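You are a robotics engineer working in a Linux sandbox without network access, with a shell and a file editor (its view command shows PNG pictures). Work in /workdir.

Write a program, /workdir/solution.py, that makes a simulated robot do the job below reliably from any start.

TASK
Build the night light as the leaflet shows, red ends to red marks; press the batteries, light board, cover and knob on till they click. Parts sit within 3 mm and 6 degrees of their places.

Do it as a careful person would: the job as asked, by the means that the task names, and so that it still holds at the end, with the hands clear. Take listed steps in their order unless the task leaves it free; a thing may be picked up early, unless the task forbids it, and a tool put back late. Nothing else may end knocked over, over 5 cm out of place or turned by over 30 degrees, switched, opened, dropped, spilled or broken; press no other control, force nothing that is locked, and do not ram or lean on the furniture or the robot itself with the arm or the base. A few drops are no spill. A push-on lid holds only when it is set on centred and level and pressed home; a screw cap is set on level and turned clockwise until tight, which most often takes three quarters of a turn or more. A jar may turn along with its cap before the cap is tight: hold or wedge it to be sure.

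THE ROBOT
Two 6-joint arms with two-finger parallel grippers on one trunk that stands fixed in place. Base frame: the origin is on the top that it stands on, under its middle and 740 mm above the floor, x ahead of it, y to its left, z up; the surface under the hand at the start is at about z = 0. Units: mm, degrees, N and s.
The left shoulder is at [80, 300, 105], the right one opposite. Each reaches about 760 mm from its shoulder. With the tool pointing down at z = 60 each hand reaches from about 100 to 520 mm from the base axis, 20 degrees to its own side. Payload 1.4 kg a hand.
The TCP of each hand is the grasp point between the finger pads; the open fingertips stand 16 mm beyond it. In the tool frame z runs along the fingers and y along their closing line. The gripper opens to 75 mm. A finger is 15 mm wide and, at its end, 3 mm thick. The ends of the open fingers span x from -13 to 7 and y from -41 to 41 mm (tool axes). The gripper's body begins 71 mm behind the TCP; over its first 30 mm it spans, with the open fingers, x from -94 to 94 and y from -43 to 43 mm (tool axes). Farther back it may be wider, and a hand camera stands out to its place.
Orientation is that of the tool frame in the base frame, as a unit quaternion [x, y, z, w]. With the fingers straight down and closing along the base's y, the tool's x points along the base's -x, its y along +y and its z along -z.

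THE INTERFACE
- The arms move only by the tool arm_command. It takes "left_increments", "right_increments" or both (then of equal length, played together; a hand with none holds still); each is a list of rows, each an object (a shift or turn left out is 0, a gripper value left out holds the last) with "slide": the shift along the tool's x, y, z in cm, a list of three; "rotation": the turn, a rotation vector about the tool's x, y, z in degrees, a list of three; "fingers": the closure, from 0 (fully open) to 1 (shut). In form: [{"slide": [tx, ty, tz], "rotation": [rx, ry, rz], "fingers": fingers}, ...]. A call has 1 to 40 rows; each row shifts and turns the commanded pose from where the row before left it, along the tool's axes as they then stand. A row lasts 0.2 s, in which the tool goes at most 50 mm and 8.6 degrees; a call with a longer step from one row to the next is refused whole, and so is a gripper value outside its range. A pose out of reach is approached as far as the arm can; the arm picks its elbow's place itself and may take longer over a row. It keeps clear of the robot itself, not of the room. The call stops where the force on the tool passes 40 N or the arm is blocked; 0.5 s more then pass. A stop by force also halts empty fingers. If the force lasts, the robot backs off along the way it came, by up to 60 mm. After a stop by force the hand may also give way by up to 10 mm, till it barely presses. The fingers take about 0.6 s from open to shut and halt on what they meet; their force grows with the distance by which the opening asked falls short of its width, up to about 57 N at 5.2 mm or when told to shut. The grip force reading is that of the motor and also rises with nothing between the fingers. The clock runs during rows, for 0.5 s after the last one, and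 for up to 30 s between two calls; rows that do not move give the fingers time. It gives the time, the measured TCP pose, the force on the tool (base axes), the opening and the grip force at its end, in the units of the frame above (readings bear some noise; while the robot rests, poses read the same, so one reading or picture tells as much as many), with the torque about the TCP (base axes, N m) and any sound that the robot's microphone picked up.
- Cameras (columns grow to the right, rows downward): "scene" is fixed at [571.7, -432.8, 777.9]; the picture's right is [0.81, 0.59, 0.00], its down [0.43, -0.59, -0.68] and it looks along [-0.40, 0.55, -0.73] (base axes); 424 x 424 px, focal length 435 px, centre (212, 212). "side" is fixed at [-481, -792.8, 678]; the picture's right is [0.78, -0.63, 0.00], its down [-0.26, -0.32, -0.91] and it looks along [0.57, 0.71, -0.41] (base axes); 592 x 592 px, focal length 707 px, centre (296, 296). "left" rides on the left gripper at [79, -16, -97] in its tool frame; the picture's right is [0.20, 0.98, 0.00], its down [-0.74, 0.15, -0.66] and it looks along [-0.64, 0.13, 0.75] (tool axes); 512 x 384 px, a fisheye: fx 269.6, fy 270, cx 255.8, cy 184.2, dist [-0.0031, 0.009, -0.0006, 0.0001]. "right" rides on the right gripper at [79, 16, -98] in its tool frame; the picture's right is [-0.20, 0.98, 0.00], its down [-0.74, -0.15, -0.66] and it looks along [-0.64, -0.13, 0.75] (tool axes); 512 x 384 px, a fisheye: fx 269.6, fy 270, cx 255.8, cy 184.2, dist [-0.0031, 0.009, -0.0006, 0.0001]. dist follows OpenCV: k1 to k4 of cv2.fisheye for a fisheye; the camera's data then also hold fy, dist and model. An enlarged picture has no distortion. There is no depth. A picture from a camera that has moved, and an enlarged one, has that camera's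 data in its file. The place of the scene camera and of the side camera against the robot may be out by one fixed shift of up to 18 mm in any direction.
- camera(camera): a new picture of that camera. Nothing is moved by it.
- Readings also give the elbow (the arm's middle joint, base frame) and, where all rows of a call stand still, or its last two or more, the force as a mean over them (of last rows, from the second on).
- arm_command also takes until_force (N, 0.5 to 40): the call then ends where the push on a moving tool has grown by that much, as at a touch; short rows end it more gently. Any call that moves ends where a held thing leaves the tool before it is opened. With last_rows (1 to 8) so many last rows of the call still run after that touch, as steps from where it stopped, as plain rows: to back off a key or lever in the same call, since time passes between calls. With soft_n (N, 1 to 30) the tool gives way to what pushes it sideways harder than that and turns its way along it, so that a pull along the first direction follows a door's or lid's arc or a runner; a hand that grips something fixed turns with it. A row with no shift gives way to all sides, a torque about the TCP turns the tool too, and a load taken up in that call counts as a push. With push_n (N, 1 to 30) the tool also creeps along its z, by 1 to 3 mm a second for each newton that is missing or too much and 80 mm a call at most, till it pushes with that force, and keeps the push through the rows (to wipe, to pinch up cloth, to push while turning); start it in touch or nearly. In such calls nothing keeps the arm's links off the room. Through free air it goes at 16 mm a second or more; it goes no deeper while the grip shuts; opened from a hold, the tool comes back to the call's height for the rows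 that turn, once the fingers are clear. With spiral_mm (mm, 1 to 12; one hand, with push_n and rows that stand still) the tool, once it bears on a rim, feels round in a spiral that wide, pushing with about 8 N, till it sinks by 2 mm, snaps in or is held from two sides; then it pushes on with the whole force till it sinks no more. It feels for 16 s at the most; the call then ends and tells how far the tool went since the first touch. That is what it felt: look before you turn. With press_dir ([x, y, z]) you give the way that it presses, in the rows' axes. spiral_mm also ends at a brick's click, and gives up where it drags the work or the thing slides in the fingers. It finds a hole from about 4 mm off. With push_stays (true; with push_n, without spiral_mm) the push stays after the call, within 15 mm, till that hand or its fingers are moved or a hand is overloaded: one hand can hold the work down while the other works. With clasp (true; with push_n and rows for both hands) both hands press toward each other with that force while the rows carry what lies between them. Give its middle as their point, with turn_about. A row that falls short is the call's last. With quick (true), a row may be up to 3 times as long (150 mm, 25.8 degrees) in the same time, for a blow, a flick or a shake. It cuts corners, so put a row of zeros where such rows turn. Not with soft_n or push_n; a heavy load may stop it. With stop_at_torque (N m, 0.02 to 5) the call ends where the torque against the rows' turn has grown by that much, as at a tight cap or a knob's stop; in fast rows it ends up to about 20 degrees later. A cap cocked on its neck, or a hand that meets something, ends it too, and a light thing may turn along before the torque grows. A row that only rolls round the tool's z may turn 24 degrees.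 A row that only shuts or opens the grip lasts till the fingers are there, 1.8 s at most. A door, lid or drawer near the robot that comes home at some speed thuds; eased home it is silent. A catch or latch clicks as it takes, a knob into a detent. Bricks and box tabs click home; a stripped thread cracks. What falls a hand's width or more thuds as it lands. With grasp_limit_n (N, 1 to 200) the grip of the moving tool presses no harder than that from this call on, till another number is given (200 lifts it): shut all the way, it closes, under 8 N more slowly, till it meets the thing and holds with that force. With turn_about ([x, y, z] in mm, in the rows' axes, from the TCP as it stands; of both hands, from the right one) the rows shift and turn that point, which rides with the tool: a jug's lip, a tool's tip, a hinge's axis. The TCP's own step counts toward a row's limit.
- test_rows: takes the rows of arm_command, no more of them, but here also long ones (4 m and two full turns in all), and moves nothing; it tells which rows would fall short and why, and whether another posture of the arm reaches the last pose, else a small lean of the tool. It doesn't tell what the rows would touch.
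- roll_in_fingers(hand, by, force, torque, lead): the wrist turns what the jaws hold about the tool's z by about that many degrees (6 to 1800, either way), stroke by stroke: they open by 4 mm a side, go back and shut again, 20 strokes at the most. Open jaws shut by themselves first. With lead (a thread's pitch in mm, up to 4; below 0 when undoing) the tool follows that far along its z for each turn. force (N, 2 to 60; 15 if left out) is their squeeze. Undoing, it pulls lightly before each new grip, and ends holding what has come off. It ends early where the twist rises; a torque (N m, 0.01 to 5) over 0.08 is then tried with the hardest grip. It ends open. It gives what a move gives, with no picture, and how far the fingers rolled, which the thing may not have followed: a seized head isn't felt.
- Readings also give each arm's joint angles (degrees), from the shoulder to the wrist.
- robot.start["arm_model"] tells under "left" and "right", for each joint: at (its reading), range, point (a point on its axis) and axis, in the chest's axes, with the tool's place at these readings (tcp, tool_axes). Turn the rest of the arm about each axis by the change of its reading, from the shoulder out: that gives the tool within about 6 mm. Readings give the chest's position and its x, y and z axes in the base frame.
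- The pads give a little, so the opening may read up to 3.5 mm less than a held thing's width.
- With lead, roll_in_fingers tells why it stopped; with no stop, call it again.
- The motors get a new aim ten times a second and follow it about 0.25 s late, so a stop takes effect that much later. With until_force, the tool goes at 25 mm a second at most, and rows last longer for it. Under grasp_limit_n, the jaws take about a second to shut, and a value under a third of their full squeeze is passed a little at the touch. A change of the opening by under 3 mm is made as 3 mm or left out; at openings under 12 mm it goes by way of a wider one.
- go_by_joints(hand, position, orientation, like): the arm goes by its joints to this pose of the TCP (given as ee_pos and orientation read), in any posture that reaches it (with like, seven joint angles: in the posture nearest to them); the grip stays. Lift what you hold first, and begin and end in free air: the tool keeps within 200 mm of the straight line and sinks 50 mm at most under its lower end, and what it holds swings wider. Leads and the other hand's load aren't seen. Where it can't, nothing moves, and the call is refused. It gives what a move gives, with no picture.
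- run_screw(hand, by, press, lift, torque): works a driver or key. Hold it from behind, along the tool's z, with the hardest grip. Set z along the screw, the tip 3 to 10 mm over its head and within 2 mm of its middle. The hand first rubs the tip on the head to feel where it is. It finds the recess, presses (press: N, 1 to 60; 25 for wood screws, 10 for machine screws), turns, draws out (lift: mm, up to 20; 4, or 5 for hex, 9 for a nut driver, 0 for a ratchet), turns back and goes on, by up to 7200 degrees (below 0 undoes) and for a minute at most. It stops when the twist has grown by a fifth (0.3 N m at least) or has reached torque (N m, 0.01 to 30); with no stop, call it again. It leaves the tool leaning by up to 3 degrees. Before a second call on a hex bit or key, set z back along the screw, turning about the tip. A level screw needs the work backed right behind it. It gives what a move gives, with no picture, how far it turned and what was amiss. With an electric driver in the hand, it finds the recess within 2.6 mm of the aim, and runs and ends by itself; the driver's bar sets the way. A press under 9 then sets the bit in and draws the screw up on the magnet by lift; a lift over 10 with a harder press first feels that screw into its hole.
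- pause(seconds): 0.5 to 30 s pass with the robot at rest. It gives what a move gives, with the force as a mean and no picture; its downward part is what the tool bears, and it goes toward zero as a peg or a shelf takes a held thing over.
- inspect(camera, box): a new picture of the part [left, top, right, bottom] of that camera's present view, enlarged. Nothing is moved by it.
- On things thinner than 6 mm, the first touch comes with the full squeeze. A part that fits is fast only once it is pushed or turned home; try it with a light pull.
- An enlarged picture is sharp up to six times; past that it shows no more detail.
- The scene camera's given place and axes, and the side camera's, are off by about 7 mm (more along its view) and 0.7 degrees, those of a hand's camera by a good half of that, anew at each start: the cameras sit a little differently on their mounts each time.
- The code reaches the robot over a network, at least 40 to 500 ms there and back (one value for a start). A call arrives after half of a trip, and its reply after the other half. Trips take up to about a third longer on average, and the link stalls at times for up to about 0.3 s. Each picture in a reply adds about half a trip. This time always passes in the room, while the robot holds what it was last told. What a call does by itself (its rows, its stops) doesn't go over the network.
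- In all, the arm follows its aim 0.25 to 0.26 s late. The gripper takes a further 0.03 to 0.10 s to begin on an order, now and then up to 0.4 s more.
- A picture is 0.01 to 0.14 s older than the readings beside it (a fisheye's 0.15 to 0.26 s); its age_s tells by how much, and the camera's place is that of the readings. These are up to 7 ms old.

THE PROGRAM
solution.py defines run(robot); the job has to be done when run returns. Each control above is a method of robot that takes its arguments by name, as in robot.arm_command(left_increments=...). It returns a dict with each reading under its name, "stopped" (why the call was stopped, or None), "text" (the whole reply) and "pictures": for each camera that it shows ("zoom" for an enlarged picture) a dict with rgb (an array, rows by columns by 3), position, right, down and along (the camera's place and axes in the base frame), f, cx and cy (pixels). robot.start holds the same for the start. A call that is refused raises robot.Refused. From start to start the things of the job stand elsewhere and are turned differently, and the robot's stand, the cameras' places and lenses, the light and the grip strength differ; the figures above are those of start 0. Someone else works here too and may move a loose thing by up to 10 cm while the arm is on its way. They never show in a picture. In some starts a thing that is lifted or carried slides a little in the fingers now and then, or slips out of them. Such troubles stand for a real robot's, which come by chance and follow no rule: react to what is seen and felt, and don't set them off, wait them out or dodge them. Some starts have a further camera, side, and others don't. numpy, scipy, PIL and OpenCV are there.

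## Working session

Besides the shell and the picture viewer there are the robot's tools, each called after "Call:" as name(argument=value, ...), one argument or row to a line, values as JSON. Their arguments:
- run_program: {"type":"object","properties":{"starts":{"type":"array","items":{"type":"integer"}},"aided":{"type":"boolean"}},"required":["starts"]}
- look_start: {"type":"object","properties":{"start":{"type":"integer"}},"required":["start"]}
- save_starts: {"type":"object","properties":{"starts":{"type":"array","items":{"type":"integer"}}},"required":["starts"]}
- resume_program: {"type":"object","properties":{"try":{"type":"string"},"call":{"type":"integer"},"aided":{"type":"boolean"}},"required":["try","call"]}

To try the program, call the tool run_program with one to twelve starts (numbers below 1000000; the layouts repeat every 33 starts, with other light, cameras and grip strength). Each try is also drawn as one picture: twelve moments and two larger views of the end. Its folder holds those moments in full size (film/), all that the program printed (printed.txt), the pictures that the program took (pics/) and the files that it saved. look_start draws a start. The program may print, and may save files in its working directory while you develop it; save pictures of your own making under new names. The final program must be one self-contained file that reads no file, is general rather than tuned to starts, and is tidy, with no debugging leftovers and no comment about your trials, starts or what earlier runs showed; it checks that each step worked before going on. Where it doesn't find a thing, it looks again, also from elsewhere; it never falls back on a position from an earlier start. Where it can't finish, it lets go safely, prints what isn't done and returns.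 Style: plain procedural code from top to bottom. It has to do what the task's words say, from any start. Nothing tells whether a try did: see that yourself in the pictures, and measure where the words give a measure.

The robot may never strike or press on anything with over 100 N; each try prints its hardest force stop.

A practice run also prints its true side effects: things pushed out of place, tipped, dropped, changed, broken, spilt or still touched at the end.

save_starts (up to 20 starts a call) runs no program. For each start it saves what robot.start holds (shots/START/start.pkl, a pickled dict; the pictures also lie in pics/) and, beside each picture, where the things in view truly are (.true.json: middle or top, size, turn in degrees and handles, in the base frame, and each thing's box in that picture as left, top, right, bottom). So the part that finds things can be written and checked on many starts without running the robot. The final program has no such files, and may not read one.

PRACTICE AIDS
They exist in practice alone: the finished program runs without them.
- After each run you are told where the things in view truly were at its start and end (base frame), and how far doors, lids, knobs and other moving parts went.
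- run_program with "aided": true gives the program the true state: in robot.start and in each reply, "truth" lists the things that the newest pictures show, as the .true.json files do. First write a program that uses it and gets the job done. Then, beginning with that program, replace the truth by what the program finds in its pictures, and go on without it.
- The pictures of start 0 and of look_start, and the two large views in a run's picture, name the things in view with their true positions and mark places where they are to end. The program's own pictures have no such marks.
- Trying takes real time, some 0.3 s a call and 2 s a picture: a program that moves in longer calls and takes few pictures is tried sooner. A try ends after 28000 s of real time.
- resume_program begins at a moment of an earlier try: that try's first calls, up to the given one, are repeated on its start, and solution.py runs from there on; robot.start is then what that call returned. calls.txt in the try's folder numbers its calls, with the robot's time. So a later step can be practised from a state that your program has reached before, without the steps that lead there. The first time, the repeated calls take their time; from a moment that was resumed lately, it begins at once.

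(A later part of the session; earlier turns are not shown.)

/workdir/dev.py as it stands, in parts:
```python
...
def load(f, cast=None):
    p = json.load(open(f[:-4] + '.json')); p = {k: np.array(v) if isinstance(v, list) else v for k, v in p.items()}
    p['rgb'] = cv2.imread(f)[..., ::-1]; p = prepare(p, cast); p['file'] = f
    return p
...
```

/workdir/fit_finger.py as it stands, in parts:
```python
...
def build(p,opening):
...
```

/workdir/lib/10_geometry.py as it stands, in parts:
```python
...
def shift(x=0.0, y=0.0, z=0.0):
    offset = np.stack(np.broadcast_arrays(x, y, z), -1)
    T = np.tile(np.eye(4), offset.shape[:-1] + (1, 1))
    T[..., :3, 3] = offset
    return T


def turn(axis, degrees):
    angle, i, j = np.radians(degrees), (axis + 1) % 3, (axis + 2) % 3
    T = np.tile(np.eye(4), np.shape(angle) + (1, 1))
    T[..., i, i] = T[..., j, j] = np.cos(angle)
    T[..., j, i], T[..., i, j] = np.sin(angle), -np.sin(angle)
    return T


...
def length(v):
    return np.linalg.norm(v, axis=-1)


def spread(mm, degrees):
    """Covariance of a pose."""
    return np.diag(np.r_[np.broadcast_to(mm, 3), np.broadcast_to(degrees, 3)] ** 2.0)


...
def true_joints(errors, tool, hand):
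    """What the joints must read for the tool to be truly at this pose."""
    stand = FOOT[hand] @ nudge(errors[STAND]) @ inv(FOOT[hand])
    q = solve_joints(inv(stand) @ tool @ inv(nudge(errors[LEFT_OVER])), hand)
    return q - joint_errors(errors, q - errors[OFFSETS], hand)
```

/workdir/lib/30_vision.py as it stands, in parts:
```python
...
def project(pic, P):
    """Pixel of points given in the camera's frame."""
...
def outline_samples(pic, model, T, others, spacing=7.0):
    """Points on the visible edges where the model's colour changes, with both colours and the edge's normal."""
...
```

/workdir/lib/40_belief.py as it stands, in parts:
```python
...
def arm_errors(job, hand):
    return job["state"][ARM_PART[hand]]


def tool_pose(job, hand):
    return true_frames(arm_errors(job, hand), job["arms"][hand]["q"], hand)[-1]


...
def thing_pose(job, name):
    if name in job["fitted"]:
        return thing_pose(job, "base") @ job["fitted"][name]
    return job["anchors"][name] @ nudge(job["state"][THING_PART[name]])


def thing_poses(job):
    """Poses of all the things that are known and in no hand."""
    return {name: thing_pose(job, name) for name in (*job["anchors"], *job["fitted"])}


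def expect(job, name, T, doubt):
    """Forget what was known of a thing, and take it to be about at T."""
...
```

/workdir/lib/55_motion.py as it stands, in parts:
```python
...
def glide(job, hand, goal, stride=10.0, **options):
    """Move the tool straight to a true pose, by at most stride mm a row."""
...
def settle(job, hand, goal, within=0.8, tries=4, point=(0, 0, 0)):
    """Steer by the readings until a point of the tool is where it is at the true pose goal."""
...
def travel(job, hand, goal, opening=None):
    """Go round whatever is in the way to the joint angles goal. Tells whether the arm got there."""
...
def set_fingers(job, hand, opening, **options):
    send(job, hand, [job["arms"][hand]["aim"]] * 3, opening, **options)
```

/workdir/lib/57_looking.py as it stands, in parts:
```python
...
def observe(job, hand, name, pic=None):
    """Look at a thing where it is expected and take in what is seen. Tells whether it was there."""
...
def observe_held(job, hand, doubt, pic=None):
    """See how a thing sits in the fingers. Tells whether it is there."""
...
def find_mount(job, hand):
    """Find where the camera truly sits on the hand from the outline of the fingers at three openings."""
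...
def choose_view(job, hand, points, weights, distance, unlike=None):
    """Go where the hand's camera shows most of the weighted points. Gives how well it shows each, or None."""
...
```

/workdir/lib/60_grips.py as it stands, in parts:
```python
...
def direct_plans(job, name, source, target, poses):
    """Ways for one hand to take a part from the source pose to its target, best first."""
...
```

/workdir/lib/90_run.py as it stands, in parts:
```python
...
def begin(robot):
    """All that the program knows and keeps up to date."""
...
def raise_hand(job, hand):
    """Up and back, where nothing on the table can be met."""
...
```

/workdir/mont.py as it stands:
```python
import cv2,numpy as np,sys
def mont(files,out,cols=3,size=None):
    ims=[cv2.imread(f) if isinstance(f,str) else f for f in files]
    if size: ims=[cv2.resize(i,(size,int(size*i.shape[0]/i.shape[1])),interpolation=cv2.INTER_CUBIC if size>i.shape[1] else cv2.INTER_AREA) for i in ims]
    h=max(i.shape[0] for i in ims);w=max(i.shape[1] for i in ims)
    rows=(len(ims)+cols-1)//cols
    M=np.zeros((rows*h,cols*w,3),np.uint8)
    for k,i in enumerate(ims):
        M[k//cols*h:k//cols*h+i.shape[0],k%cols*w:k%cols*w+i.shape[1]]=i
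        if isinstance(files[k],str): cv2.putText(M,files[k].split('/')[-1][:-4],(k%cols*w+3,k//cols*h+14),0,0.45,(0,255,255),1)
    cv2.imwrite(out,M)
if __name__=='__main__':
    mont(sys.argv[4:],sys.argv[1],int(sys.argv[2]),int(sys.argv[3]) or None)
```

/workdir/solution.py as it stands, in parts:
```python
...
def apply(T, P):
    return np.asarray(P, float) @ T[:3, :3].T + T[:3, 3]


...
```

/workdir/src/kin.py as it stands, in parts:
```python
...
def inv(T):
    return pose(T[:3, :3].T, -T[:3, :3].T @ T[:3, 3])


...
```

```bash
cd /workdir; cat lib/50_room.py lib/55_motion.py lib/57_looking.py
```

```text
# ---------------------------------------------------------------- keeping clear

def along(T, start, end, radius, count):
    """A row of balls (x, y, z, radius) fixed to the frames T."""
    centres = apply(T, np.linspace(start, end, count))
    return np.concatenate([centres, np.full(centres.shape[:-1] + (1,), float(radius))], -1)


def hand_balls(hand, opening):
    """Balls (x, y, z, radius) that cover the hand, in the tool's frame."""
    finger = ((14, -3.5, 4.5, 1.5, 2), (8, -9, 4, 2.2, 2.5), (2, -14, 3.5, 2.6, 3), (-5, -20, 3, 3.3, 4),
              (-13, -26, 2, 4.4, 5), (-24, -35, 0, 7, 8), (-36, -45, -2, 10, 11), (-52, -80, -5, 14, 17))
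    balls = [(x, side * (opening / 2 + y), z, r) for z, x0, x1, y, r in finger for x in np.linspace(x0, x1, 3) for side in (-1, 1)]
    balls += [(x, y, -78, 25) for x in (-76, -44, -12) for y in (-27, 27)] + [(-44, 0, -112, 38), (-44, 0, -145, 38)]
    return np.array(balls + [(x, -SIDE[hand] * y, z, r) for x, y, z, r in ((84, 16, -106, 25), (52, 8, -114, 16), (20, 0, -120, 18))])


def load_balls(name, grip):
    """Small balls along the edges of a held thing, in the tool's frame."""
    points = MODELS[name]["points"]
    low, high = points.min(0), points.max(0)
    grid = box(*(np.linspace(a, b, 2 + int((b - a) / 35)) for a, b in zip(low, high)))
    return np.c_[apply(grip, grid), np.ones(len(grid))]


def body_balls(job, hand, q, balls):
    """At the joint angles q: the balls of the upper arm, and those of the rest of the arm with the given tool balls."""
    upper, fore, wrist, housing, tool = true_frames(arm_errors(job, hand), q, hand)
    centres = apply(tool, balls[:, :3])
    outer = [np.concatenate([centres, np.broadcast_to(balls[:, 3:], centres.shape[:-1] + (1,))], -1),
             along(wrist, (0, 0, 0), (-25, 0, WRIST), 55, 2), along(fore, (-45, 0, 20), (-10, 0, FORE - 50), 48, 5)]
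    return along(upper, (0, 0, 0), (0, 0, UPPER), 48, 6), np.concatenate(outer, -2)


def surroundings(job, hand, poses):
    """What an arm has to keep clear of, with the things at the given poses."""
    shapes = [(BULK[name], T) for name, T in poses.items()] + [(PLATE, FOOT[h] @ shift(z=-105)) for h in SIDE]
    planes = [model["planes"] @ inv(T) for model, T in shapes]
    starts = np.cumsum([0] + [len(p) for p in planes])
    other = OTHER[hand]
    balls = [*body_balls(job, other, job["arms"][other]["q"], hand_balls(other, 75)[36:]),
             along(np.eye(4), (0, 0, 20), (0, 0, 60), 58, 2), along(np.eye(4), (-15, 0, 80), (-165, 0, 600), 36, 14)]
    balls += [along(FOOT[h], (0, 0, -80), (0, 0, -20), 50, 3) for h in SIDE]
    return {"planes": np.vstack(planes).astype(np.float32), "balls": np.vstack(balls),
            "first": np.concatenate([start + model["first"] for start, (model, _) in zip(starts, shapes)]),
            "bounds": ConvexHull(job["known ground"]).equations, "floor": 0.0 if job["surveyed"] else 275.0}


def clearance(job, hand, q, balls, room):
    """Least distance between the arm and the room at each of the joint angles q."""
    upper, outer = body_balls(job, hand, q, balls)
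    centres, radii, n = outer[..., :3], outer[..., 3], len(balls)
    outside = centres.astype(np.float32) @ room["planes"][:, :3].T + room["planes"][:, 3]
    free = np.maximum.reduceat(outside, room["first"], axis=-1).min(-1)
    free = np.minimum(free, WALL_GAP - (centres[..., :2] @ room["bounds"][:, :2].T + room["bounds"][:, 2]).max(-1))
    free = np.minimum(free, centres[..., 2] - room["floor"] + 1.5 * (radii < 3.5))
    squares = np.sum(centres ** 2, -1)[..., None] + np.sum(room["balls"][:, :3] ** 2, -1) - 2 * centres @ room["balls"][:, :3].T
    free = np.minimum(free, (np.sqrt(np.abs(squares)) - room["balls"][:, 3]).min(-1))
    own = length(centres[..., :n, None, :] - upper[..., None, :, :3]) - upper[..., None, :, 3]
    free[..., :n] = np.minimum(free[..., :n], own.min(-1))
    return (free - radii).min(-1)


PLATE = model_of([(box((-40, 40), (-102, 102), (0, 12)), "dark")])
OTHER = {"left": "right", "right": "left"}
WALL_GAP = 175.0


def route(job, hand, goal, balls, room):
    """Joint angles to pass on the way to the goal, or None where no clear way is found."""
    start = job["arms"][hand]["q"]
    ends = clearance(job, hand, np.array([start, goal]), balls, room)

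    def free(a, b):
        q = np.linspace(a, b, 2 + int(np.abs((b - a) * JOINT_TRAVEL).sum() / 14))
        near = [end - 1.0 + 0.08 * np.abs((q - p) * JOINT_TRAVEL).sum(-1) for end, p in zip(ends, (start, goal))]
        need = np.minimum(22.0, np.minimum(*near))
        return all((clearance(job, hand, q[k::5], balls, room) > need[k::5]).all() for k in (2, 0, 4, 1, 3) if k < len(q))

    if free(start, goal):
        return [goal]
    random = job["random"]
    mix = random.uniform(-0.1, 1.1, (500, 6))
    mix[:250] = mix[:250, :1].round() + random.normal(0, 0.08, (250, 6))
    stops = start + mix * (goal - start) + random.normal(0, 1, (500, 6)) * [12, 10, 10, 12, 12, 12] * random.uniform(0.2, 2, (500, 1))
    stops += random.uniform(0, 1, (500, 1)) * [0, 1, 1, 1, 1, 0] * (PARKED[hand] - stops)
    stops = stops[joint_room(stops) > 3]
    stops = stops[clearance(job, hand, stops, balls, room) > 25]
    first, last = (length((stops - end) * JOINT_TRAVEL) for end in (start, goal))
    for stop in stops[np.argsort(first + last)[:40]]:
        if free(stop, goal) and free(start, stop):
            return [stop, goal]
    outs = [stop for stop in stops[np.argsort(first)[:50:2]] if free(start, stop)]
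    ins = [stop for stop in stops[np.argsort(last)[:50:2]] if free(stop, goal)]
    for a in outs[::2]:
        for b in ins[::2]:
            if free(a, b):
                return [a, b, goal]
    for a in outs[-3:]:
        for b in ins[-3:]:
            high = [np.r_[end[0], PARKED[hand][1:5], end[5]] for end in (a, b)]
            if free(a, high[0]) and free(*high) and free(high[1], b):
                return [a, *high, b, goal]
    return None


JOINT_TRAVEL = np.array([6.5, 6.5, 6.0, 4.5, 3.0, 2.0])
PARKED = {hand: np.array([8 * side, -35, 88, 80, 0, 0]) for hand, side in SIDE.items()}


# ---------------------------------------------------------------- moving

class Trouble(Exception):
    pass


def read_pose(reply, hand):
    return pose(Rotation.from_quat(reply[hand + "_orientation"]).as_matrix(), reply[hand + "_ee_pos"])


def take_readings(job, reply):
    for hand, arm in job["arms"].items():
        arm["read"] = read_pose(reply, hand)
        arm["q"] = solve_joints(arm["read"], hand)
        arm["opening"], arm["force"] = reply[hand + "_opening"], np.array(reply[hand + "_force"])
    job["clicks"] += "click" in reply["text"].lower()


def rows_through(start, poses):
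    steps = gap(np.array([start, *poses[:-1]]), np.array(poses))
    return [{"slide": (step[:3] / 10).tolist(), "rotation": step[3:].tolist()} for step in steps]


def send(job, hand, poses, opening=None, **options):
    """Command the tool through poses as the arm reads them. Gives why the arm stopped, or None."""
    arm = job["arms"][hand]
    rows = rows_through(arm["aim"], poses)
    if opening is not None:
        rows[0]["fingers"] = float(np.clip(1 - opening / 75, 0, 1))
    for k in range(0, len(rows), 40):
        reply = job["robot"].arm_command(**{hand + "_increments": rows[k:k + 40]}, **options)
        take_readings(job, reply)
        if reply["stopped"]:
            arm["aim"] = arm["read"]
            return reply["stopped"]
    arm["aim"] = poses[-1]
    return None


def as_read(job, hand, tools):
    """What the arm reads when its tool is truly at these poses."""
    return frames(true_joints(arm_errors(job, hand), tools, hand), hand)[-1]


def aimed_pose(job, hand):
    return true_frames(arm_errors(job, hand), solve_joints(job["arms"][hand]["aim"], hand), hand)[-1]


def glide(job, hand, goal, stride=10.0, **options):
    """Move the tool straight to a true pose, by at most stride mm a row."""
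    start = aimed_pose(job, hand)
    step = gap(start, goal)
    count = int(max(length(step[:3]) / stride, length(step[3:]) / 4)) + 1
    poses = as_read(job, hand, start @ nudge(step * np.arange(1, count + 1)[:, None] / count))
    return send(job, hand, list(poses), **options)


def settle(job, hand, goal, within=0.8, tries=4, point=(0, 0, 0)):
    """Steer by the readings until a point of the tool is where it is at the true pose goal."""
    arm, at = job["arms"][hand], shift(*point)
    for _ in range(tries):
        arm["aim"] = as_read(job, hand, goal) if length(gap(arm["aim"], as_read(job, hand, goal))) < 1e-6 else arm["aim"]
        miss = gap(tool_pose(job, hand) @ at, goal @ at)
        if length(miss[:3]) < within and length(miss[3:]) < 1.0:
            return True
        wanted = as_read(job, hand, goal)
        send(job, hand, [arm["aim"] @ nudge(np.clip(0.7 * gap(arm["read"], wanted), -np.r_[20, 20, 20, 4, 4, 4], np.r_[20, 20, 20, 4, 4, 4]))])
        arm["aim"] = wanted
    return False


def swing(job, hand, stops, stride=35.0, **options):
    """Move by the joints through these stops. Tells whether the arm got there."""
    arm, poses = job["arms"][hand], []
    q = solve_joints(arm["aim"], hand)
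    for stop in stops:
        path = frames(np.linspace(q, stop, 41), hand)[-1]
        steps = gap(path[:-1], path[1:])
        count = int(1.5 * 40 * max(length(steps[:, :3]).max() / stride, length(steps[:, 3:]).max() / 8)) + 1
        ease = np.arange(1, count + 1) / count
        poses += list(frames(q + (stop - q) * (ease ** 2 * (3 - 2 * ease))[:, None], hand)[-1])
        q = stop
    stopped = send(job, hand, poses + poses[-1:], **options)
    miss = gap(arm["read"], arm["aim"])
    if length(miss[:3]) > 15 or length(miss[3:]) > 5:
        arm["aim"] = arm["read"]
        return False
    return not stopped


def arm_balls(job, hand, opening=None):
    """Balls that cover a hand and what it holds."""
    arm = job["arms"][hand]
    balls = hand_balls(hand, max(arm["opening"], opening or 0))
    return np.vstack([balls, load_balls(arm["holds"], arm["grip"])]) if arm["holds"] else balls


def travel(job, hand, goal, opening=None):
    """Go round whatever is in the way to the joint angles goal. Tells whether the arm got there."""
    for _ in range(3):
        stops = route(job, hand, goal, arm_balls(job, hand, opening), surroundings(job, hand, thing_poses(job)))
        if stops and swing(job, hand, stops, 25.0 if job["arms"][hand]["holds"] else 40.0, opening=opening):
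            return True
    return False


def park(job, hand):
    return length(job["arms"][hand]["q"] - PARKED[hand]) < 3 or travel(job, hand, PARKED[hand])


def set_fingers(job, hand, opening, **options):
    send(job, hand, [job["arms"][hand]["aim"]] * 3, opening, **options)


# ---------------------------------------------------------------- looking with a hand's camera

def zoom(job, hand, points, rim=10.0):
    """An enlarged picture that holds these points of the camera's frame, as far as they are in view."""
    lens = job["arms"][hand]["lens"]
    uv = project(lens, points)
    low, high = np.clip(uv.min(0) - rim, 0, lens["size"]), np.clip(uv.max(0) + rim, 0, lens["size"])
    side = np.clip(max(high - low), 56, 300)
    corner = np.clip((low + high - side) / 2, 0, lens["size"] - side)
    reply = job["robot"].inspect(camera=hand, box=[int(v) for v in (*corner, *(corner + side))])
    pic = prepare(reply["pictures"]["zoom"], job["arms"][hand]["tone"])
    pic["hand"] = model_of(hand_solids(job["arms"][hand]["opening"])), inv(job["arms"][hand]["mount"])
    return pic


def in_sight(job, hand, pic, but):
    """The shapes that the hand's camera may show, in its frame, save the named one."""
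    arm, back = job["arms"][hand], inv(camera_pose(job, hand))
    things = {name: back @ T for name, T in thing_poses(job).items()}
    if arm["holds"]:
        things[arm["holds"]] = inv(arm["mount"]) @ arm["grip"]
    scene = [pic["hand"]]
    for name, T in things.items():
        uv = project(pic, apply(T, BULK[name]["points"]))
        if name != but and T[2, 3] > 0 and (uv.max(0) > 0).all() and (uv.min(0) < pic["size"]).all():
            scene.append((MODELS[name], T))
    return scene


def pixel_doubt(pic, model, T, doubt):
    """By how many pixels the outline may be off."""
    corners = box(*zip(model["points"].min(0), model["points"].max(0)))
    moves = apply(T @ nudge(np.linalg.cholesky(doubt).T), corners)
    return float(np.median(length(length(project(pic, moves) - project(pic, apply(T, corners))).T)))


def fit_near(pic, model, T, doubt, others):
    """Fit a shape that is expected at T."""
    off = pixel_doubt(pic, model, T, doubt)
    wide = doubt * 4 + spread(0.5, 0.3)
    fits = [fit_pose(pic, model, T, wide, others, reaches=(14, 10, 8, 5, 4, 3) if off > 3 else (8, 6, 4, 3))]
    if off > 6 or fits[0]["share"] < 0.7:
        start = match_colours(pic, model, T, others, min(3 * off + 10, 150))[1]
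        fits.append(fit_pose(pic, model, start, wide, others, T, (18, 14, 10, 8, 5, 4, 3, 3)))
    return max(fits, key=lambda fit: fit["share"] * fit["count"] ** 0.3)


def sighted(fit):
    return fit["share"] > 0.55 and fit["count"] >= 20


def observe(job, hand, name, pic=None):
    """Look at a thing where it is expected and take in what is seen. Tells whether it was there."""
    renew_left_over(job, hand)
    T, slopes = predict(job, hand, name, job["state"])
    doubt, model = slopes @ job["doubt"] @ slopes.T, MODELS[name]
    if pic is None:
        pic = zoom(job, hand, apply(T, model["points"]), 8 + 2 * pixel_doubt(job["arms"][hand]["lens"], model, T, doubt))
    others = in_sight(job, hand, pic, name)
    fit = fit_near(pic, model, T, doubt, others)
    seen = sighted(fit) and believe(job, hand, name, fit)
    TRACE(job, "observe", name, pic, T, fit, others)
    return seen


def observe_held(job, hand, doubt, pic=None):
    """See how a thing sits in the fingers. Tells whether it is there."""
    arm = job["arms"][hand]
    name, T = arm["holds"], inv(arm["mount"]) @ arm["grip"]
    if pic is None:
        pic = zoom(job, hand, apply(T, MODELS[name]["points"]), 16)
    others = in_sight(job, hand, pic, name)
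    fit = fit_near(pic, MODELS[name], T, doubt, others)
    if sighted(fit):
        arm["grip"] = arm["mount"] @ fit["pose"]
    TRACE(job, "held", name, pic, T, fit, others)
    return sighted(fit)


def find_mount(job, hand):
    """Find where the camera truly sits on the hand from the outline of the fingers at three openings."""
    arm = job["arms"][hand]
    T, doubt = inv(arm["mount"]), spread(4.5, 0.4)
    for opening in (45, 15, 75):
        set_fingers(job, hand, opening)
        pic = zoom(job, hand, apply(T, box((-20, 6), (-opening / 2 - 12, opening / 2 + 12), (-35, 16))), 18)
        model, _ = pic["hand"]
        body = [(model_of([(box((-94, 20), (-80, 80), (-92, -50)), "dark")]), T)]
        fit = fit_pose(pic, model, T, doubt, body, reaches=(40, 30, 20, 14, 8, 5, 4, 3))
        TRACE(job, "mount", model, pic, T, fit, body)
        if fit["share"] > 0.7:
            T, doubt = fit["pose"], fit["doubt"] + spread(0.1, 0.02)
    arm["mount"] = inv(T)
    return doubt[0, 0] < 1


def view_quality(job, hand, q, points, distance):
    """From 0 to 1: how well the hand's camera shows each point from each of the joint angles q."""
    arm = job["arms"][hand]
    camera = true_frames(arm_errors(job, hand), q, hand)[-1] @ arm["mount"]
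    local = apply(inv(camera), points)
    uv, far = project(arm["lens"], local), length(local)
    framed = ramp(uv[..., 1], 8, 30) * ramp(uv[..., 1], 165, 140) * ramp(np.abs(uv[..., 0] - 256), 235, 190)
    steep = ramp((camera[:, 2, 3:] - points[:, 2]) / far, 0.35, 0.7)
    return framed * steep / (1 + ((far - distance) / distance) ** 2 * np.where(far > distance, 2.0, 4.0))


def choose_view(job, hand, points, weights, distance, unlike=None):
    """Go where the hand's camera shows most of the weighted points. Gives how well it shows each, or None."""
    arm, random = job["arms"][hand], job["random"]
    count = 1500
    targets = points[random.choice(len(points), count, p=weights / weights.sum())]
    aims = turn(Z, random.uniform(-180, 180, count)) @ turn(X, random.uniform(0, 55, count)) @ turn(Z, random.uniform(-180, 180, count))
    cameras = shift(*targets.T) @ aims @ DOWN @ shift(z=-distance * random.uniform(0.7, 1.8, count)) @ turn(X, -21)
    q = true_joints(arm_errors(job, hand), cameras @ inv(arm["mount"]), hand)
    q = q[joint_room(q) > 4]
    if not len(q):
        return None
    quality = view_quality(job, hand, q, points, distance)
    score = quality @ weights / (1 + length((q - arm["q"]) * JOINT_TRAVEL) / 1500)
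    if unlike is not None:
        eyes = (frames(q, hand)[-1] @ arm["mount"])[:, :3, 3]
        score *= ramp(length(eyes - unlike), 40, 140)
    room, balls = surroundings(job, hand, thing_poses(job)), arm_balls(job, hand)
    order = np.argsort(-score)[:150]
    order = order[(score[order] > 0) & (clearance(job, hand, q[order], balls, room) > 25)]
    for k in order[:4]:
        if travel(job, hand, q[k]):
            return quality[k]
    return None
```

```bash
cd /workdir; cat lib/60_grips.py lib/90_run.py lib.py src/devlog.py plan_test.py
```

```text
# ---------------------------------------------------------------- choosing a grip

def grip_pose(x, y, tip, heading, pitch):
    """The tool in a part's frame: fingertips down to the height tip over (x, y), pitched about their closing line."""
    tool = turn(Z, heading) @ DOWN @ turn(Y, pitch)
    lowest = apply(tool, [(-5, 0, 16), (6, 0, 16), (-17, 0, 2)])[:, 2].min()
    pad = apply(tool, (0, 0, 11))
    return shift(x - pad[0], y - pad[1], tip - lowest) @ tool


def grips_of(name):
    """The ways to hold a part: the tool's pose in its frame, the width there, a cost, and whether it can be fitted so."""
    pitches, steepest = np.arange(-45, 31, 5.0), 35
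    if name in BATTERIES:
        spots = [(x, 0, -5.3, heading, 14.2, abs(x) * 2, x == 0) for x in (0, -12, 12) for heading in (0, 180)]
        spots += [(0, 0, -5.3, heading, 50.0, 30, False) for heading in (90, -90)]
    elif name == "board":
        spots = [(x, 0, 4.5, heading, 36.0, abs(x), abs(x) < 15) for x in (0, -10, 10, -30, 30) for heading in (0, 180)]
    elif name == "cover":
        spots = [(x, 19, 33.5, heading, 49.4, abs(x), abs(x) < 15) for x in (0, -12, 12, -25, 25) for heading in (0, 180)]
    elif name == "knob":
        spots = [(0, 0, 4.0, 0, 21.8, 0, True)]
    else:
        pitches, steepest = np.arange(-65, 66, 5.0), 65
        tips = {"wave": ((0, 32), (30, 32)), "hill": ((35, 55),), "mountain": ((0, 78), (36, 76)),
                "sun": ((0, 105), (20, 96), (28, 96))}[name]
        spots = [(x, 0, tip, 0, 4.0, abs(x) * 0.3, True) for offset, tip in tips for x in sorted({offset, -offset})]
    return [{"tool": grip_pose(x, y, tip, heading, pitch), "width": width, "cost": cost + 0.4 * abs(pitch) + 0.01 * pitch ** 2,
             "fits": fits and abs(pitch) <= steepest} for x, y, tip, heading, width, cost, fits in spots for pitch in pitches]


def likes_of(name):
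    """The turns after which a part is as it was."""
    return turn(Z, np.arange(0, 360, 15) if name == "knob" else (0, 180) if name in PANELS else (0,))


GRIPS = {name: grips_of(name) for name in PLACES}
RISE = {"first battery": 38, "second battery": 38, "board": 30, "cover": 55, "knob": 28, **{name: 22 for name in PANELS}}


def rate_stands(job, hand, name, where, grips, poses, play):
    """How well the hand gets to each grip on the part at the pose where, and straight up from there.

    Gives a score for each grip (very low where it does not) and the best of the part's like poses for it."""
    likes = where @ likes_of(name)
    tools = likes @ np.array([grip["tool"] for grip in grips])[:, None]
    q = true_joints(arm_errors(job, hand), shift(z=RISE[name] * np.array([0, 0.5, 1]))[:, None, None] @ tools, hand)
    reach = joint_room(q).min(0)
    score = np.full(reach.shape, -1000.0)
    room = surroundings(job, hand, {other: T for other, T in poses.items() if other != name})
    whole = surroundings(job, hand, {**poses, name: where})
    widths = np.array([grip["width"] for grip in grips])[:, None]
    for width in np.unique(widths):
        fit = (widths == width) & (reach > 2)
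        if fit.any():
            balls = hand_balls(hand, min(75, max(width + play, 13)))
            free = clearance(job, hand, q[:, fit], balls, whole).min(0)
            wide = clearance(job, hand, q[:, fit], balls[30:], room).min(0)
            score[fit] = np.where(free > 0.5, 3 * np.minimum(wide, 12) + 3 * np.minimum(reach[fit], 10), -1000)
    return score.max(1), likes[score.argmax(1)]


def direct_plans(job, name, source, target, poses):
    """Ways for one hand to take a part from the source pose to its target, best first."""
    grips = [grip for grip in GRIPS[name] if grip["fits"]]
    plans = []
    for hand in SIDE:
        set_down, ends = rate_stands(job, hand, name, target, grips, poses, 7)
        if set_down.max() > 0:
            pick_up, starts = rate_stands(job, hand, name, source, grips, poses, 12)
            plans += [{"hand": hand, "grip": grip, "source": a, "target": b, "score": s + t - grip["cost"]}
                      for grip, a, b, s, t in zip(grips, starts, ends, pick_up, set_down) if min(s, t) > 0]
    return sorted(plans, key=lambda plan: -plan["score"])


# ---------------------------------------------------------------- the job

def begin(robot):
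    """All that the program knows and keeps up to date."""
    job = {"robot": robot, "random": np.random.default_rng(0), "clicks": 0, "surveyed": False, "anchors": {}, "fitted": {},
           "state": np.zeros(44 + 6 * len(MODELS)), "doubt": np.diag(np.r_[ARM_SPREAD, ARM_SPREAD, np.zeros(6 * len(MODELS))] ** 2),
           "arms": {hand: {"holds": None, "looked from": np.zeros(6)} for hand in SIDE}}
    take_readings(job, robot.start)
    for hand, arm in job["arms"].items():
        lens = prepare(robot.start["pictures"].get(hand) or robot.camera(camera=hand)["pictures"][hand])
        arm.update(aim=arm["read"], lens=lens, tone=lens["tone"], mount=inv(arm["read"]) @ lens["camera"])
    job["known ground"] = np.array([T[:2, 3] for hand, arm in job["arms"].items() for T in (FOOT[hand], arm["read"])])
    return job


def raise_hand(job, hand):
    """Up and back, where nothing on the table can be met."""
    arm = job["arms"][hand]
    q = arm["q"]
    outward = turn(Z, q[0]) @ turn(Y, -15) @ turn(Z, -q[0])
    lifted = shift(z=70) @ pose(outward[:3, :3] @ arm["read"][:3, :3], arm["read"][:3, 3])
    if glide(job, hand, lifted, 20) or not swing(job, hand, [np.r_[q[0], PARKED[hand][1:5], q[5]]]):
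        raise Trouble("the " + hand + " arm is blocked")


import json, glob, pickle, os, sys, time
for _f in sorted(glob.glob('/workdir/lib/*.py')): exec(compile(open(_f).read(), _f, 'exec'))
from mont import mont
np.set_printoptions(precision=2, suppress=True, linewidth=220)
TRUE = {'lamp base': 'base', 'slotted cover': 'cover', 'panel rack': 'rack', 'light board': 'board', 'battery': 'first battery', 'battery2': 'second battery', 'dimmer knob': 'knob', 'battery rest': 'rest', 'leaflet': 'leaflet', **{p + ' panel': p for p in PANELS}}
def true_pose(t):
    return shift(*t['centre'][:2], t['foot_top_z'][0] + (7.1 if t['name'] == 'battery' else 0)) @ turn(Z, t['yaw'])
def layout(s):
    th = {}
    for f in sorted(glob.glob(f'/workdir/shots/{s % 33}/pics/*.true.json')):
        for t in json.load(open(f))['things']:
            k = t['name']
            if k == 'battery' and 'battery' in th and np.hypot(*(np.array(th['battery']['centre']) - t['centre'])[:2]) > 10: k = 'battery2'
            th[k] = t
    return {TRUE[k]: true_pose(t) for k, t in th.items()}
import pickle, time
class Logged:
    def __init__(self, robot):
        self.r = robot; self.log = []; self.start = robot.start; self.Refused = robot.Refused; self.npic = 0
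        self.log.append(('start', {}, self.strip(robot.start), 0))
    def strip(self, r):
        d = {k: v for k, v in r.items() if k != 'pictures'}
        d['pictures'] = {k: {a: b for a, b in p.items() if a != 'rgb'} for k, p in r.get('pictures', {}).items()}
        return d
    def __getattr__(self, name):
        f = getattr(self.r, name)
        def call(**kw):
            t = time.time()
            r = f(**kw)
            self.log.append((name, kw, self.strip(r), time.time() - t))
            return r
        return call
    def note(self, tag, **kw):
        self.log.append(('note', dict(kw, tag=tag), {}, 0))
    def save(self):
        pickle.dump(self.log, open('log.pkl', 'wb'))
def run(robot):
    import traceback
    r = Logged(robot)
    try:
        main(r)
    except Exception:
        traceback.print_exc(file=__import__('sys').stdout)
    finally:
        r.save()
from lib import *
def arm_errors(job,hand): return np.zeros(22)
import lib; lib.arm_errors=arm_errors
for s in range(33):
    poses=layout(s); st=pickle.load(open(f'shots/{s}/start.pkl','rb'))
    job={'arms':{h:{'q':PARKED[h]} for h in SIDE},'surveyed':True,'random':np.random.default_rng(0)}
    job['known ground']=np.vstack([[FOOT[h][:2,3] for h in SIDE],[st[h+'_ee_pos'][:2] for h in SIDE]]+[apply(T,BULK[n]['points'])[:,:2]*.0+T[:2,3] for n,T in poses.items()])
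    out=[]; t=time.time()
    for name in PLACES:
        target=poses['base']@PLACES[name]
        P=direct_plans(job,name,poses[name],target,poses)
        if P:
            p=P[0]; z=p['grip']['tool'][:3,2]; out.append('%s%d/%d'%(p['hand'][0],p['score'],np.degrees(np.arccos(-z[2])).round()))
        else:
            can=[h[0] for h in SIDE if rate_stands(job,h,name,poses[name],GRIPS[name],poses,12)[0].max()>0]; put=[h[0] for h in SIDE if rate_stands(job,h,name,target,[g for g in GRIPS[name] if g['fits']],poses,7)[0].max()>0]
            out.append('**%s>%s'%(''.join(can),''.join(put)))
        poses[name]=target
    print('%2d'%s,' '.join('%-8s'%o for o in out),'%.1fs'%(time.time()-t))
```

```bash
cd /workdir; mkdir -p devlib; cat > devlib/wrap.py <<'EOF'


# ---------------------------------------------------------------- development wrapper
import pickle, time, traceback, sys
np.set_printoptions(precision=1, suppress=True, linewidth=200)
TRUE = {'lamp base': 'base', 'slotted cover': 'cover', 'panel rack': 'rack', 'light board': 'board', 'battery': 'first battery', 'dimmer knob': 'knob', 'battery rest': 'rest', 'leaflet': 'leaflet', **{p + ' panel': p for p in PANELS}}
DEV = {'n': 0, 'traces': []}
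def true_pose(t):
    return shift(*t['centre'][:2], t['foot_top_z'][0] + (7.1 if t['name'] == 'battery' else 0)) @ turn(Z, t['yaw'])
class Logged:
    def __init__(self, robot):
        self.r = robot; self.log = []; self.start = robot.start; self.Refused = robot.Refused; self.calls = 0; self.last = robot.start
        self.log.append(('start', {}, self.strip(robot.start), 0))
    def strip(self, r):
        d = {k: v for k, v in r.items() if k != 'pictures'}
        d['pictures'] = {k: {a: b for a, b in p.items() if a != 'rgb'} for k, p in r.get('pictures', {}).items()}
        return d
    def __getattr__(self, name):
        f = getattr(self.r, name)
        def call(**kw):
            t = time.time()
            r = f(**kw)
            self.calls += 1; self.last = r
            self.log.append((name, kw, self.strip(r), time.time() - t))
            return r
        return call
def SAY(job, *a):
    r = job['robot']
    t = [e[2]['time_s'] for e in r.log[-8:] if 'time_s' in e[2]]
    print('[%d %.0fs]' % (r.calls, t[-1] if t else -1), *a)
def overlay(pic, model, poses, others):
    im = cv2.cvtColor(np.ascontiguousarray(pic['rgb']), cv2.COLOR_RGB2BGR)
    for T, c in poses:
        try:
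            s = outline_samples(pic, model, T, others, 6.0)
            for u, v in project(pic, apply(T, s['P'])): cv2.circle(im, (int(round(u * 8)), int(round(v * 8))), 6, c, -1, cv2.LINE_AA, 3)
        except Exception: pass
    return im
def TRACE(job, tag, name, pic, T, fit, others):
    model = MODELS[name] if isinstance(name, str) else name
    label = name if isinstance(name, str) else 'hand'
    DEV['n'] += 1
    SAY(job, '  #%d %s %s share %.2f n %d odd %.0f moved' % (DEV['n'], tag, label, fit['share'], fit['count'], fit.get('oddness', -1)), gap(T, fit['pose']))
    im = overlay(pic, model, [(T, (255, 0, 255)), (fit['pose'], (0, 255, 0))], others)
    cv2.putText(im, '%d %s %s %.2f' % (DEV['n'], tag, label, fit['share']), (4, 16), 0, 0.55, (0, 255, 255), 2)
    cv2.imwrite('t%03d.jpg' % DEV['n'], im, [cv2.IMWRITE_JPEG_QUALITY, 80])
    DEV['traces'].append({'n': DEV['n'], 'call': job['robot'].calls, 'tag': tag, 'name': label, 'T': T, 'fit': fit, 'q': {h: a['q'] for h, a in job['arms'].items()},
                          'mount': {h: a['mount'] for h, a in job['arms'].items()}, 'tone': pic['tone'],
                          'others': [(next((k for k, m in MODELS.items() if m is o), 'hand'), P) for o, P in others],
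                          'opening': {h: a['opening'] for h, a in job['arms'].items()}})
def KEEP(job, tag):
    DEV.setdefault('jobs', {})[(job['robot'].calls, tag)] = pickle.dumps({k: ({h: {a: ({x: y for x, y in b.items() if isinstance(x, str) and x not in ('rgb', 'feature', 'balanced')} if a == 'lens' else b) for a, b in arm.items()} for h, arm in v.items()} if k == 'arms' else v) for k, v in job.items() if k not in ('robot', 'fixed')})
real_run = run
def run(robot):
    r = Logged(robot); t = time.process_time()
    try:
        real_run(r)
    except Exception:
        traceback.print_exc(file=sys.stdout)
    finally:
        print('calls', r.calls, 'cpu %.0f' % (time.process_time() - t))
        pickle.dump({'log': r.log, **DEV}, open('log.pkl', 'wb'))
EOF
cat > build.sh <<'EOF'
#!/bin/bash
# build.sh dev [extra.py]  |  build.sh final
cd /workdir
if [ "$1" = final ]; then cat lib/*.py | grep -v -E '^\s*(TRACE|SAY|KEEP)\(' | cat -s > /tmp/s.py; python3 - <<'PY'
import re
s=''.join(open(f).read() for f in sorted(__import__('glob').glob('/workdir/lib/*.py')))
s=re.sub(r'^[ ]*(TRACE|SAY|KEEP)\(.*\n','',s,flags=re.M)
open('/workdir/solution.py','w').write(s.rstrip()+'\n')
PY
else cat lib/*.py $2 devlib/wrap.py > solution.py; fi
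python3 -m py_compile solution.py && wc -l solution.py
EOF
chmod +x build.sh; python3 - <<'EOF'
import pickle
st=pickle.load(open('/workdir/shots/0/start.pkl','rb'))
print(st.keys()); print(st['text'][:1500])
import glob
print(glob.glob('/workdir/runs/*'))
EOF
cat runs/007_start0/calls.txt | head -5; ls runs/007_start0
```

```text
dict_keys(['stopped', 'text', 'time_s', 'left_ee_pos', 'left_orientation', 'left_force', 'left_torque', 'left_opening', 'left_gripper_force', 'left_joint angles', 'left_elbow', 'right_ee_pos', 'right_orientation', 'right_force', 'right_torque', 'right_opening', 'right_gripper_force', 'right_joint angles', 'right_elbow', 'chest position', 'chest axes', 'pictures', 'arm_model'])
time_s: 0.0
left_ee_pos: [397.8, 296.6, 112.8]
left_orientation: [-0.001, 1.0, -0.003, -0.009]
left_force: [-0.3, 0.9, 0.0]
left_torque: [0.03, 0.01, 0.0]
left_opening: 75.0
left_gripper_force: 0.0
left_joint angles: [0.3, 25.6, 0.0, 76.1, 79.3, 89.6, 0.4]
left_elbow: [193.8, 298.9, 343.0]
right_ee_pos: [398.7, -296.7, 119.0]
right_orientation: [-0.006, 1.0, 0.004, -0.014]
right_force: [-0.9, 0.0, 0.1]
right_torque: [-0.01, -0.01, 0.02]
right_opening: 75.0
right_gripper_force: 0.1
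right_joint angles: [0.4, 26.5, 0.0, 73.5, 81.6, 89.6, -0.3]
right_elbow: [197.9, -298.8, 340.7]
chest position: [-0.1, -0.0, 105.1]
chest axes: [[1.0, 0.0, 0.0], [0.0, 1.0, 0.0], [0.0, 0.0, 1.0]]
['/workdir/runs/007_start1', '/workdir/runs/008_start10', '/workdir/runs/005_start4', '/workdir/runs/003_start0', '/workdir/runs/008_start1', '/workdir/runs/007_start3', '/workdir/runs/004_start4', '/workdir/runs/007_start0', '/workdir/runs/006_start4']
1 1.5 s arm_command
2 3.5 s arm_command
3 7.2 s arm_command
4 9.2 s arm_command
5 9.4 s inspect
calls.txt
film
film.png
log.pkl
pics
printed.txt
solution.py
```

```bash
cd /workdir; python3 plan_test.py | head -12; python3 - <<'EOF'
import pickle
L=pickle.load(open('/workdir/runs/007_start0/log.pkl','rb'))
for e in L:
    if e[0]=='arm_command': print(e[2].keys()); print(e[2]['text']); break
print(L[0][2].get('truth'))
EOF
```

```text
 0 l64/25   l105/0   **l>lr   l127/10  l132/0   l126/0   l116/10  l105/20  l105/30  1.2s
 1 l115/0   l89/30   l115/0   l132/0   l132/0   l126/0   l121/0   r104/25  r105/35  0.8s
 2 **l>     l102/5   l110/10  l132/0   l124/10  l126/0   l120/0   r104/25  r105/35  0.7s
 3 **l>lr   **l>l    l97/30   **l>l    l132/0   l125/5   l116/10  l109/20  l87/45   0.7s
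 4 l80/30   **l>lr   **l>lr   l132/0   l132/0   r125/0   l109/20  l109/20  l111/30  1.1s
 5 l115/0   l132/0   l114/5   l119/10  l132/0   l125/5   l108/15  l67/15   **lr>l   0.7s
 6 l67/35   r125/0   r104/10  l132/0   l132/0   l112/20  r113/15  r109/20  r113/25  0.9s
 7 l132/0   l132/0   l115/0   l132/0   l132/0   l123/10  l116/10  l109/20  l115/25  0.8s
 8 **lr>r   r129/5   r115/0   r129/5   r123/15  r125/5   r116/10  r109/20  r123/15  0.7s
 9 **lr>lr  r100/5   **l>lr   r129/5   l120/20  r126/0   r121/0   r109/5   r102/15  0.9s
10 l115/0   l132/0   **l>l    l111/30  l132/0   l126/0   l121/0   l109/20  l123/15  0.6s
11 l132/0   l63/30   l115/0   l132/0   l132/0   r126/0   r119/5   r109/20  r120/15  1.0s
dict_keys(['stopped', 'text', 'time_s', 'left_ee_pos', 'left_orientation', 'left_force', 'left_torque', 'left_opening', 'left_gripper_force', 'left_joint angles', 'left_elbow', 'right_ee_pos', 'right_orientation', 'right_force', 'right_torque', 'right_opening', 'right_gripper_force', 'right_joint angles', 'right_elbow', "left joints allow a turn about the tool's z of", 'chest position', 'chest axes', 'truth', 'pictures'])
time_s: 1.5
left_ee_pos: [397.9, 296.8, 181.4]
left_orientation: [0.0, 0.99, -0.004, 0.138]
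left_force: [2.2, 0.6, -0.2]
left_torque: [0.01, 0.03, 0.01]
left_opening: 75.0
left_gripper_force: 0.1
left_joint angles: [0.3, 10.7, 0.0, 79.3, 74.1, 89.6, 0.3]
left_elbow: [129.1, 299.9, 364.0]
right_ee_pos: [398.8, -296.5, 118.9]
right_orientation: [-0.007, 1.0, 0.003, -0.014]
right_force: [0.4, 0.5, 0.0]
right_torque: [0.01, -0.02, 0.01]
right_opening: 75.0
right_gripper_force: 0.1
right_joint angles: [0.4, 26.5, 0.0, 73.5, 81.6, 89.6, -0.4]
right_elbow: [197.9, -298.8, 340.7]
left joints allow a turn about the tool's z of: [120.0, -120.0]
chest position: [-0.1, -0.0, 105.1]
chest axes: [[1.0, 0.0, 0.0], [0.0, 1.0, 0.0], [0.0, 0.0, 1.0]]
[{'name': 'lamp base', 'centre': [151.0, 56.0, 27.0], 'size': [150.0, 100.0, 53.0], 'yaw': -4.0, 'tilt': 0, 'foot_top_z': [0.0, 53.0]}, {'name': 'wave panel', 'centre': [187.0, -81.0, 31.0], 'size': [120.0, 4.0, 49.0], 'yaw': -106.0, 'tilt': 0, 'foot_top_z': [6.0, 55.0]}, {'name': 'hill panel', 'centre': [231.0, -93.0, 43.0], 'size': [120.0, 4.0, 73.0], 'yaw': -106.0, 'tilt': 0, 'foot_top_z': [6.0, 79.0]}, {'name': 'mountain panel', 'centre': [275.0, -106.0, 56.0], 'size': [120.0, 4.0, 100.0], 'yaw': -106.0, 'tilt': 0, 'foot_top_z': [6.0, 106.0]}, {'name': 'sun panel', 'centre': [318.0, -118.0, 70.0], 'size': [120.0, 4.0, 128.0], 'yaw': -106.0, 'tilt': 1, 'foot_top_z': [6.0, 134.0]}, {'name': 'battery', 'centre': [368.0, 323.0, 7.0], 'size': [50.0, 14.0, 14.0], 'yaw': -68.0, 'tilt': 0, 'foot_top_z': [0.0, 14.0]}, {'name': 'battery', 'centre': [228.0, 531.0, 7.0], 'size': [50.0, 14.0, 14.0], 'yaw': -123.0, 'tilt': 0, 'foot_top_z': [0.0, 14.0]}, {'name': 'light board', 'centre': [171.0, 288.0, 8.0], 'size': [80.0, 36.0, 15.0], 'yaw': 144.0, 'tilt': 0, 'foot_top_z': [0.0, 15.0]}, {'name': 'slotted cover', 'centre': [390.0, 78.0, 22.0],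 'size': [150.0, 100.0, 44.0], 'yaw': -78.0, 'tilt': 0, 'foot_top_z': [0.0, 44.0]}, {'name': 'dimmer knob', 'centre': [297.0, 187.0, 9.0], 'size': [22.0, 22.0, 17.0], 'yaw': -89.0, 'tilt': 0, 'foot_top_z': [0.0, 17.0]}, {'name': 'battery rest', 'centre': [260.0, 430.0, 7.0], 'size': [64.0, 80.0, 13.0], 'yaw': 0.0, 'tilt': 0, 'foot_top_z': [0.0, 13.0]}, {'name': 'panel rack', 'centre': [253.0, -99.0, 10.0], 'size': [70.0, 174.0, 19.0], 'yaw': -106.0, 'tilt': 0, 'foot_top_z': [0.0, 19.0]}, {'name': 'leaflet', 'centre': [591.0, 16.0, 133.0], 'size': [420.0, 193.0, 265.0], 'yaw': -87.0, 'tilt': 0, 'foot_top_z': [0.0, 265.0]}]
```

```bash
cd /workdir; ls devlib build.sh; cat > devlib/exp1.py <<'EOF'


def truth_of(reply, name=None):
    return [(t['name'], t['centre'], t['yaw'], t['tilt'], t['foot_top_z']) for t in reply.get('truth', []) if name is None or TRUE.get(t['name']) == name.replace('second', 'first')]

def init_truth(job):
    seen = set()
    for t in job['robot'].start['truth']:
        name = TRUE[t['name']]
        if name in seen: name = 'second battery'
        seen.add(name)
        expect(job, name, true_pose(t), spread((2, 2, 0.2), (0.2, 0.2, 2)) if name not in PANELS else spread((2, 2, 0.3), (1.5, 0.3, 2)))
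    job['known ground'] = np.vstack([job['known ground']] + [T[:2, 3] for T in thing_poses(job).values()])
    job['surveyed'] = True

def look_at(job, hand, name, distance=220, unlike=None):
    T = thing_pose(job, name)
    pts = apply(T, box(*zip(MODELS[name]['points'].min(0), MODELS[name]['points'].max(0))))
    if choose_view(job, hand, pts, np.ones(8), distance, unlike) is None:
        SAY(job, 'no view of', name); return False
    return observe(job, hand, name)

def state(job, hand, what):
    arm = job['arms'][hand]
    SAY(job, what, 'tool', tool_pose(job, hand)[:3, 3], 'aim-read', gap(arm['read'], arm['aim']), 'F', arm['force'], 'open', arm['opening'], [l for l in job['robot'].last['text'].split('\n') if not l.startswith(('left', 'right', 'time', 'chest', 'truth'))])

def pick(job, plan, name):
    hand, grip = plan['hand'], plan['grip']
    arm = job['arms'][hand]
    like = inv(thing_pose(job, name)) @ plan['source']
    opening = min(75, grip['width'] + 20)
    hover = shift(z=RISE[name]) @ thing_pose(job, name) @ like @ grip['tool']
    if not travel(job, hand, true_joints(arm_errors(job, hand), hover, hand), opening):
        SAY(job, 'no way'); return False
    for k in range(3):
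        if not observe(job, hand, name): SAY(job, 'not seen')
        goal = thing_pose(job, name) @ like @ grip['tool']
        miss = gap(tool_pose(job, hand), shift(z=RISE[name]) @ goal)
        SAY(job, 'miss', miss)
        if length(miss[:3]) < 3: break
        glide(job, hand, shift(z=RISE[name]) @ goal)
    glide(job, hand, goal, 6)
    state(job, hand, 'down')
    settle(job, hand, goal)
    SAY(job, 'at grip miss', gap(tool_pose(job, hand), goal))
    set_fingers(job, hand, 0)
    state(job, hand, 'closed')
    arm['holds'], arm['grip'] = name, inv(tool_pose(job, hand)) @ thing_pose(job, name) @ like
    del job['anchors'][name]
    glide(job, hand, shift(z=RISE[name]) @ goal, 6)
    state(job, hand, 'lifted')
    observe_held(job, hand, spread(2, 3))
    SAY(job, truth_of(job['robot'].last, name), 'mine', (tool_pose(job, hand) @ arm['grip'])[:3, 3])
    return True

def put(job, plan, name):
    hand = plan['hand']; arm = job['arms'][hand]
    place = inv(thing_pose(job, 'base')) @ plan['target']
    def tool_at(z): return thing_pose(job, 'base') @ shift(z=z) @ place @ inv(arm['grip'])
    if not travel(job, hand, true_joints(arm_errors(job, hand), tool_at(RISE[name]), hand)):
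        SAY(job, 'no way'); return False
    observe_held(job, hand, spread(1, 1.5))
    for k in range(3):
        if not observe(job, hand, 'base'): SAY(job, 'base not seen')
        miss = gap(tool_pose(job, hand), tool_at(RISE[name]))
        SAY(job, 'miss', miss)
        if length(miss[:3]) < 2: break
        glide(job, hand, tool_at(RISE[name]))
    KEEP(job, 'hover ' + name)
    glide(job, hand, tool_at(16), 4)
    settle(job, hand, tool_at(16), 0.6)
    for z in list(range(14, -13, -2)):
        stop = glide(job, hand, tool_at(z), 2)
        rel = gap(thing_pose(job, 'base') @ place, tool_pose(job, hand) @ arm['grip'])
        SAY(job, 'z', z, 'part', rel, 'F', arm['force'], stop, [l for l in job['robot'].last['text'].split('\n') if not l.startswith(('left', 'right', 'time', 'chest', 'truth'))])
        if stop or 'click' in job['robot'].last['text']: break
    observe_held(job, hand, spread(2, 3))
    SAY(job, truth_of(job['robot'].last, name), truth_of(job['robot'].last, 'base'))
    arm['aim'] = arm['read']
    set_fingers(job, hand, min(75, plan['grip']['width'] + 12))
    arm['holds'] = None
    job['fitted'][name] = place
    glide(job, hand, shift(z=RISE[name] + 10) @ tool_pose(job, hand), 8)
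    observe(job, hand, 'base')
    SAY(job, truth_of(job['robot'].last, name), truth_of(job['robot'].last, 'base'))
    return True

def run(robot):
    job = begin(robot)
    for hand in SIDE:
        raise_hand(job, hand)
        before = job['arms'][hand]['mount']
        SAY(job, 'mount', find_mount(job, hand), gap(before, job['arms'][hand]['mount']))
    init_truth(job)
    for name in ('base', 'cover', 'board', 'base'):
        look_at(job, 'left', name)
    for name in list(PLACES)[:3]:
        plans = direct_plans(job, name, thing_pose(job, name), thing_pose(job, 'base') @ PLACES[name], thing_poses(job))
        plans = [p for p in plans if p['hand'] == 'left']
        if not plans: SAY(job, 'no plan', name); continue
        SAY(job, '=====', name, plans[0]['hand'], plans[0]['score'])
        if pick(job, plans[0], name): put(job, plans[0], name)
EOF
./build.sh dev devlib/exp1.py
```

```text
build.sh

devlib:
wrap.py
1267 solution.py
```

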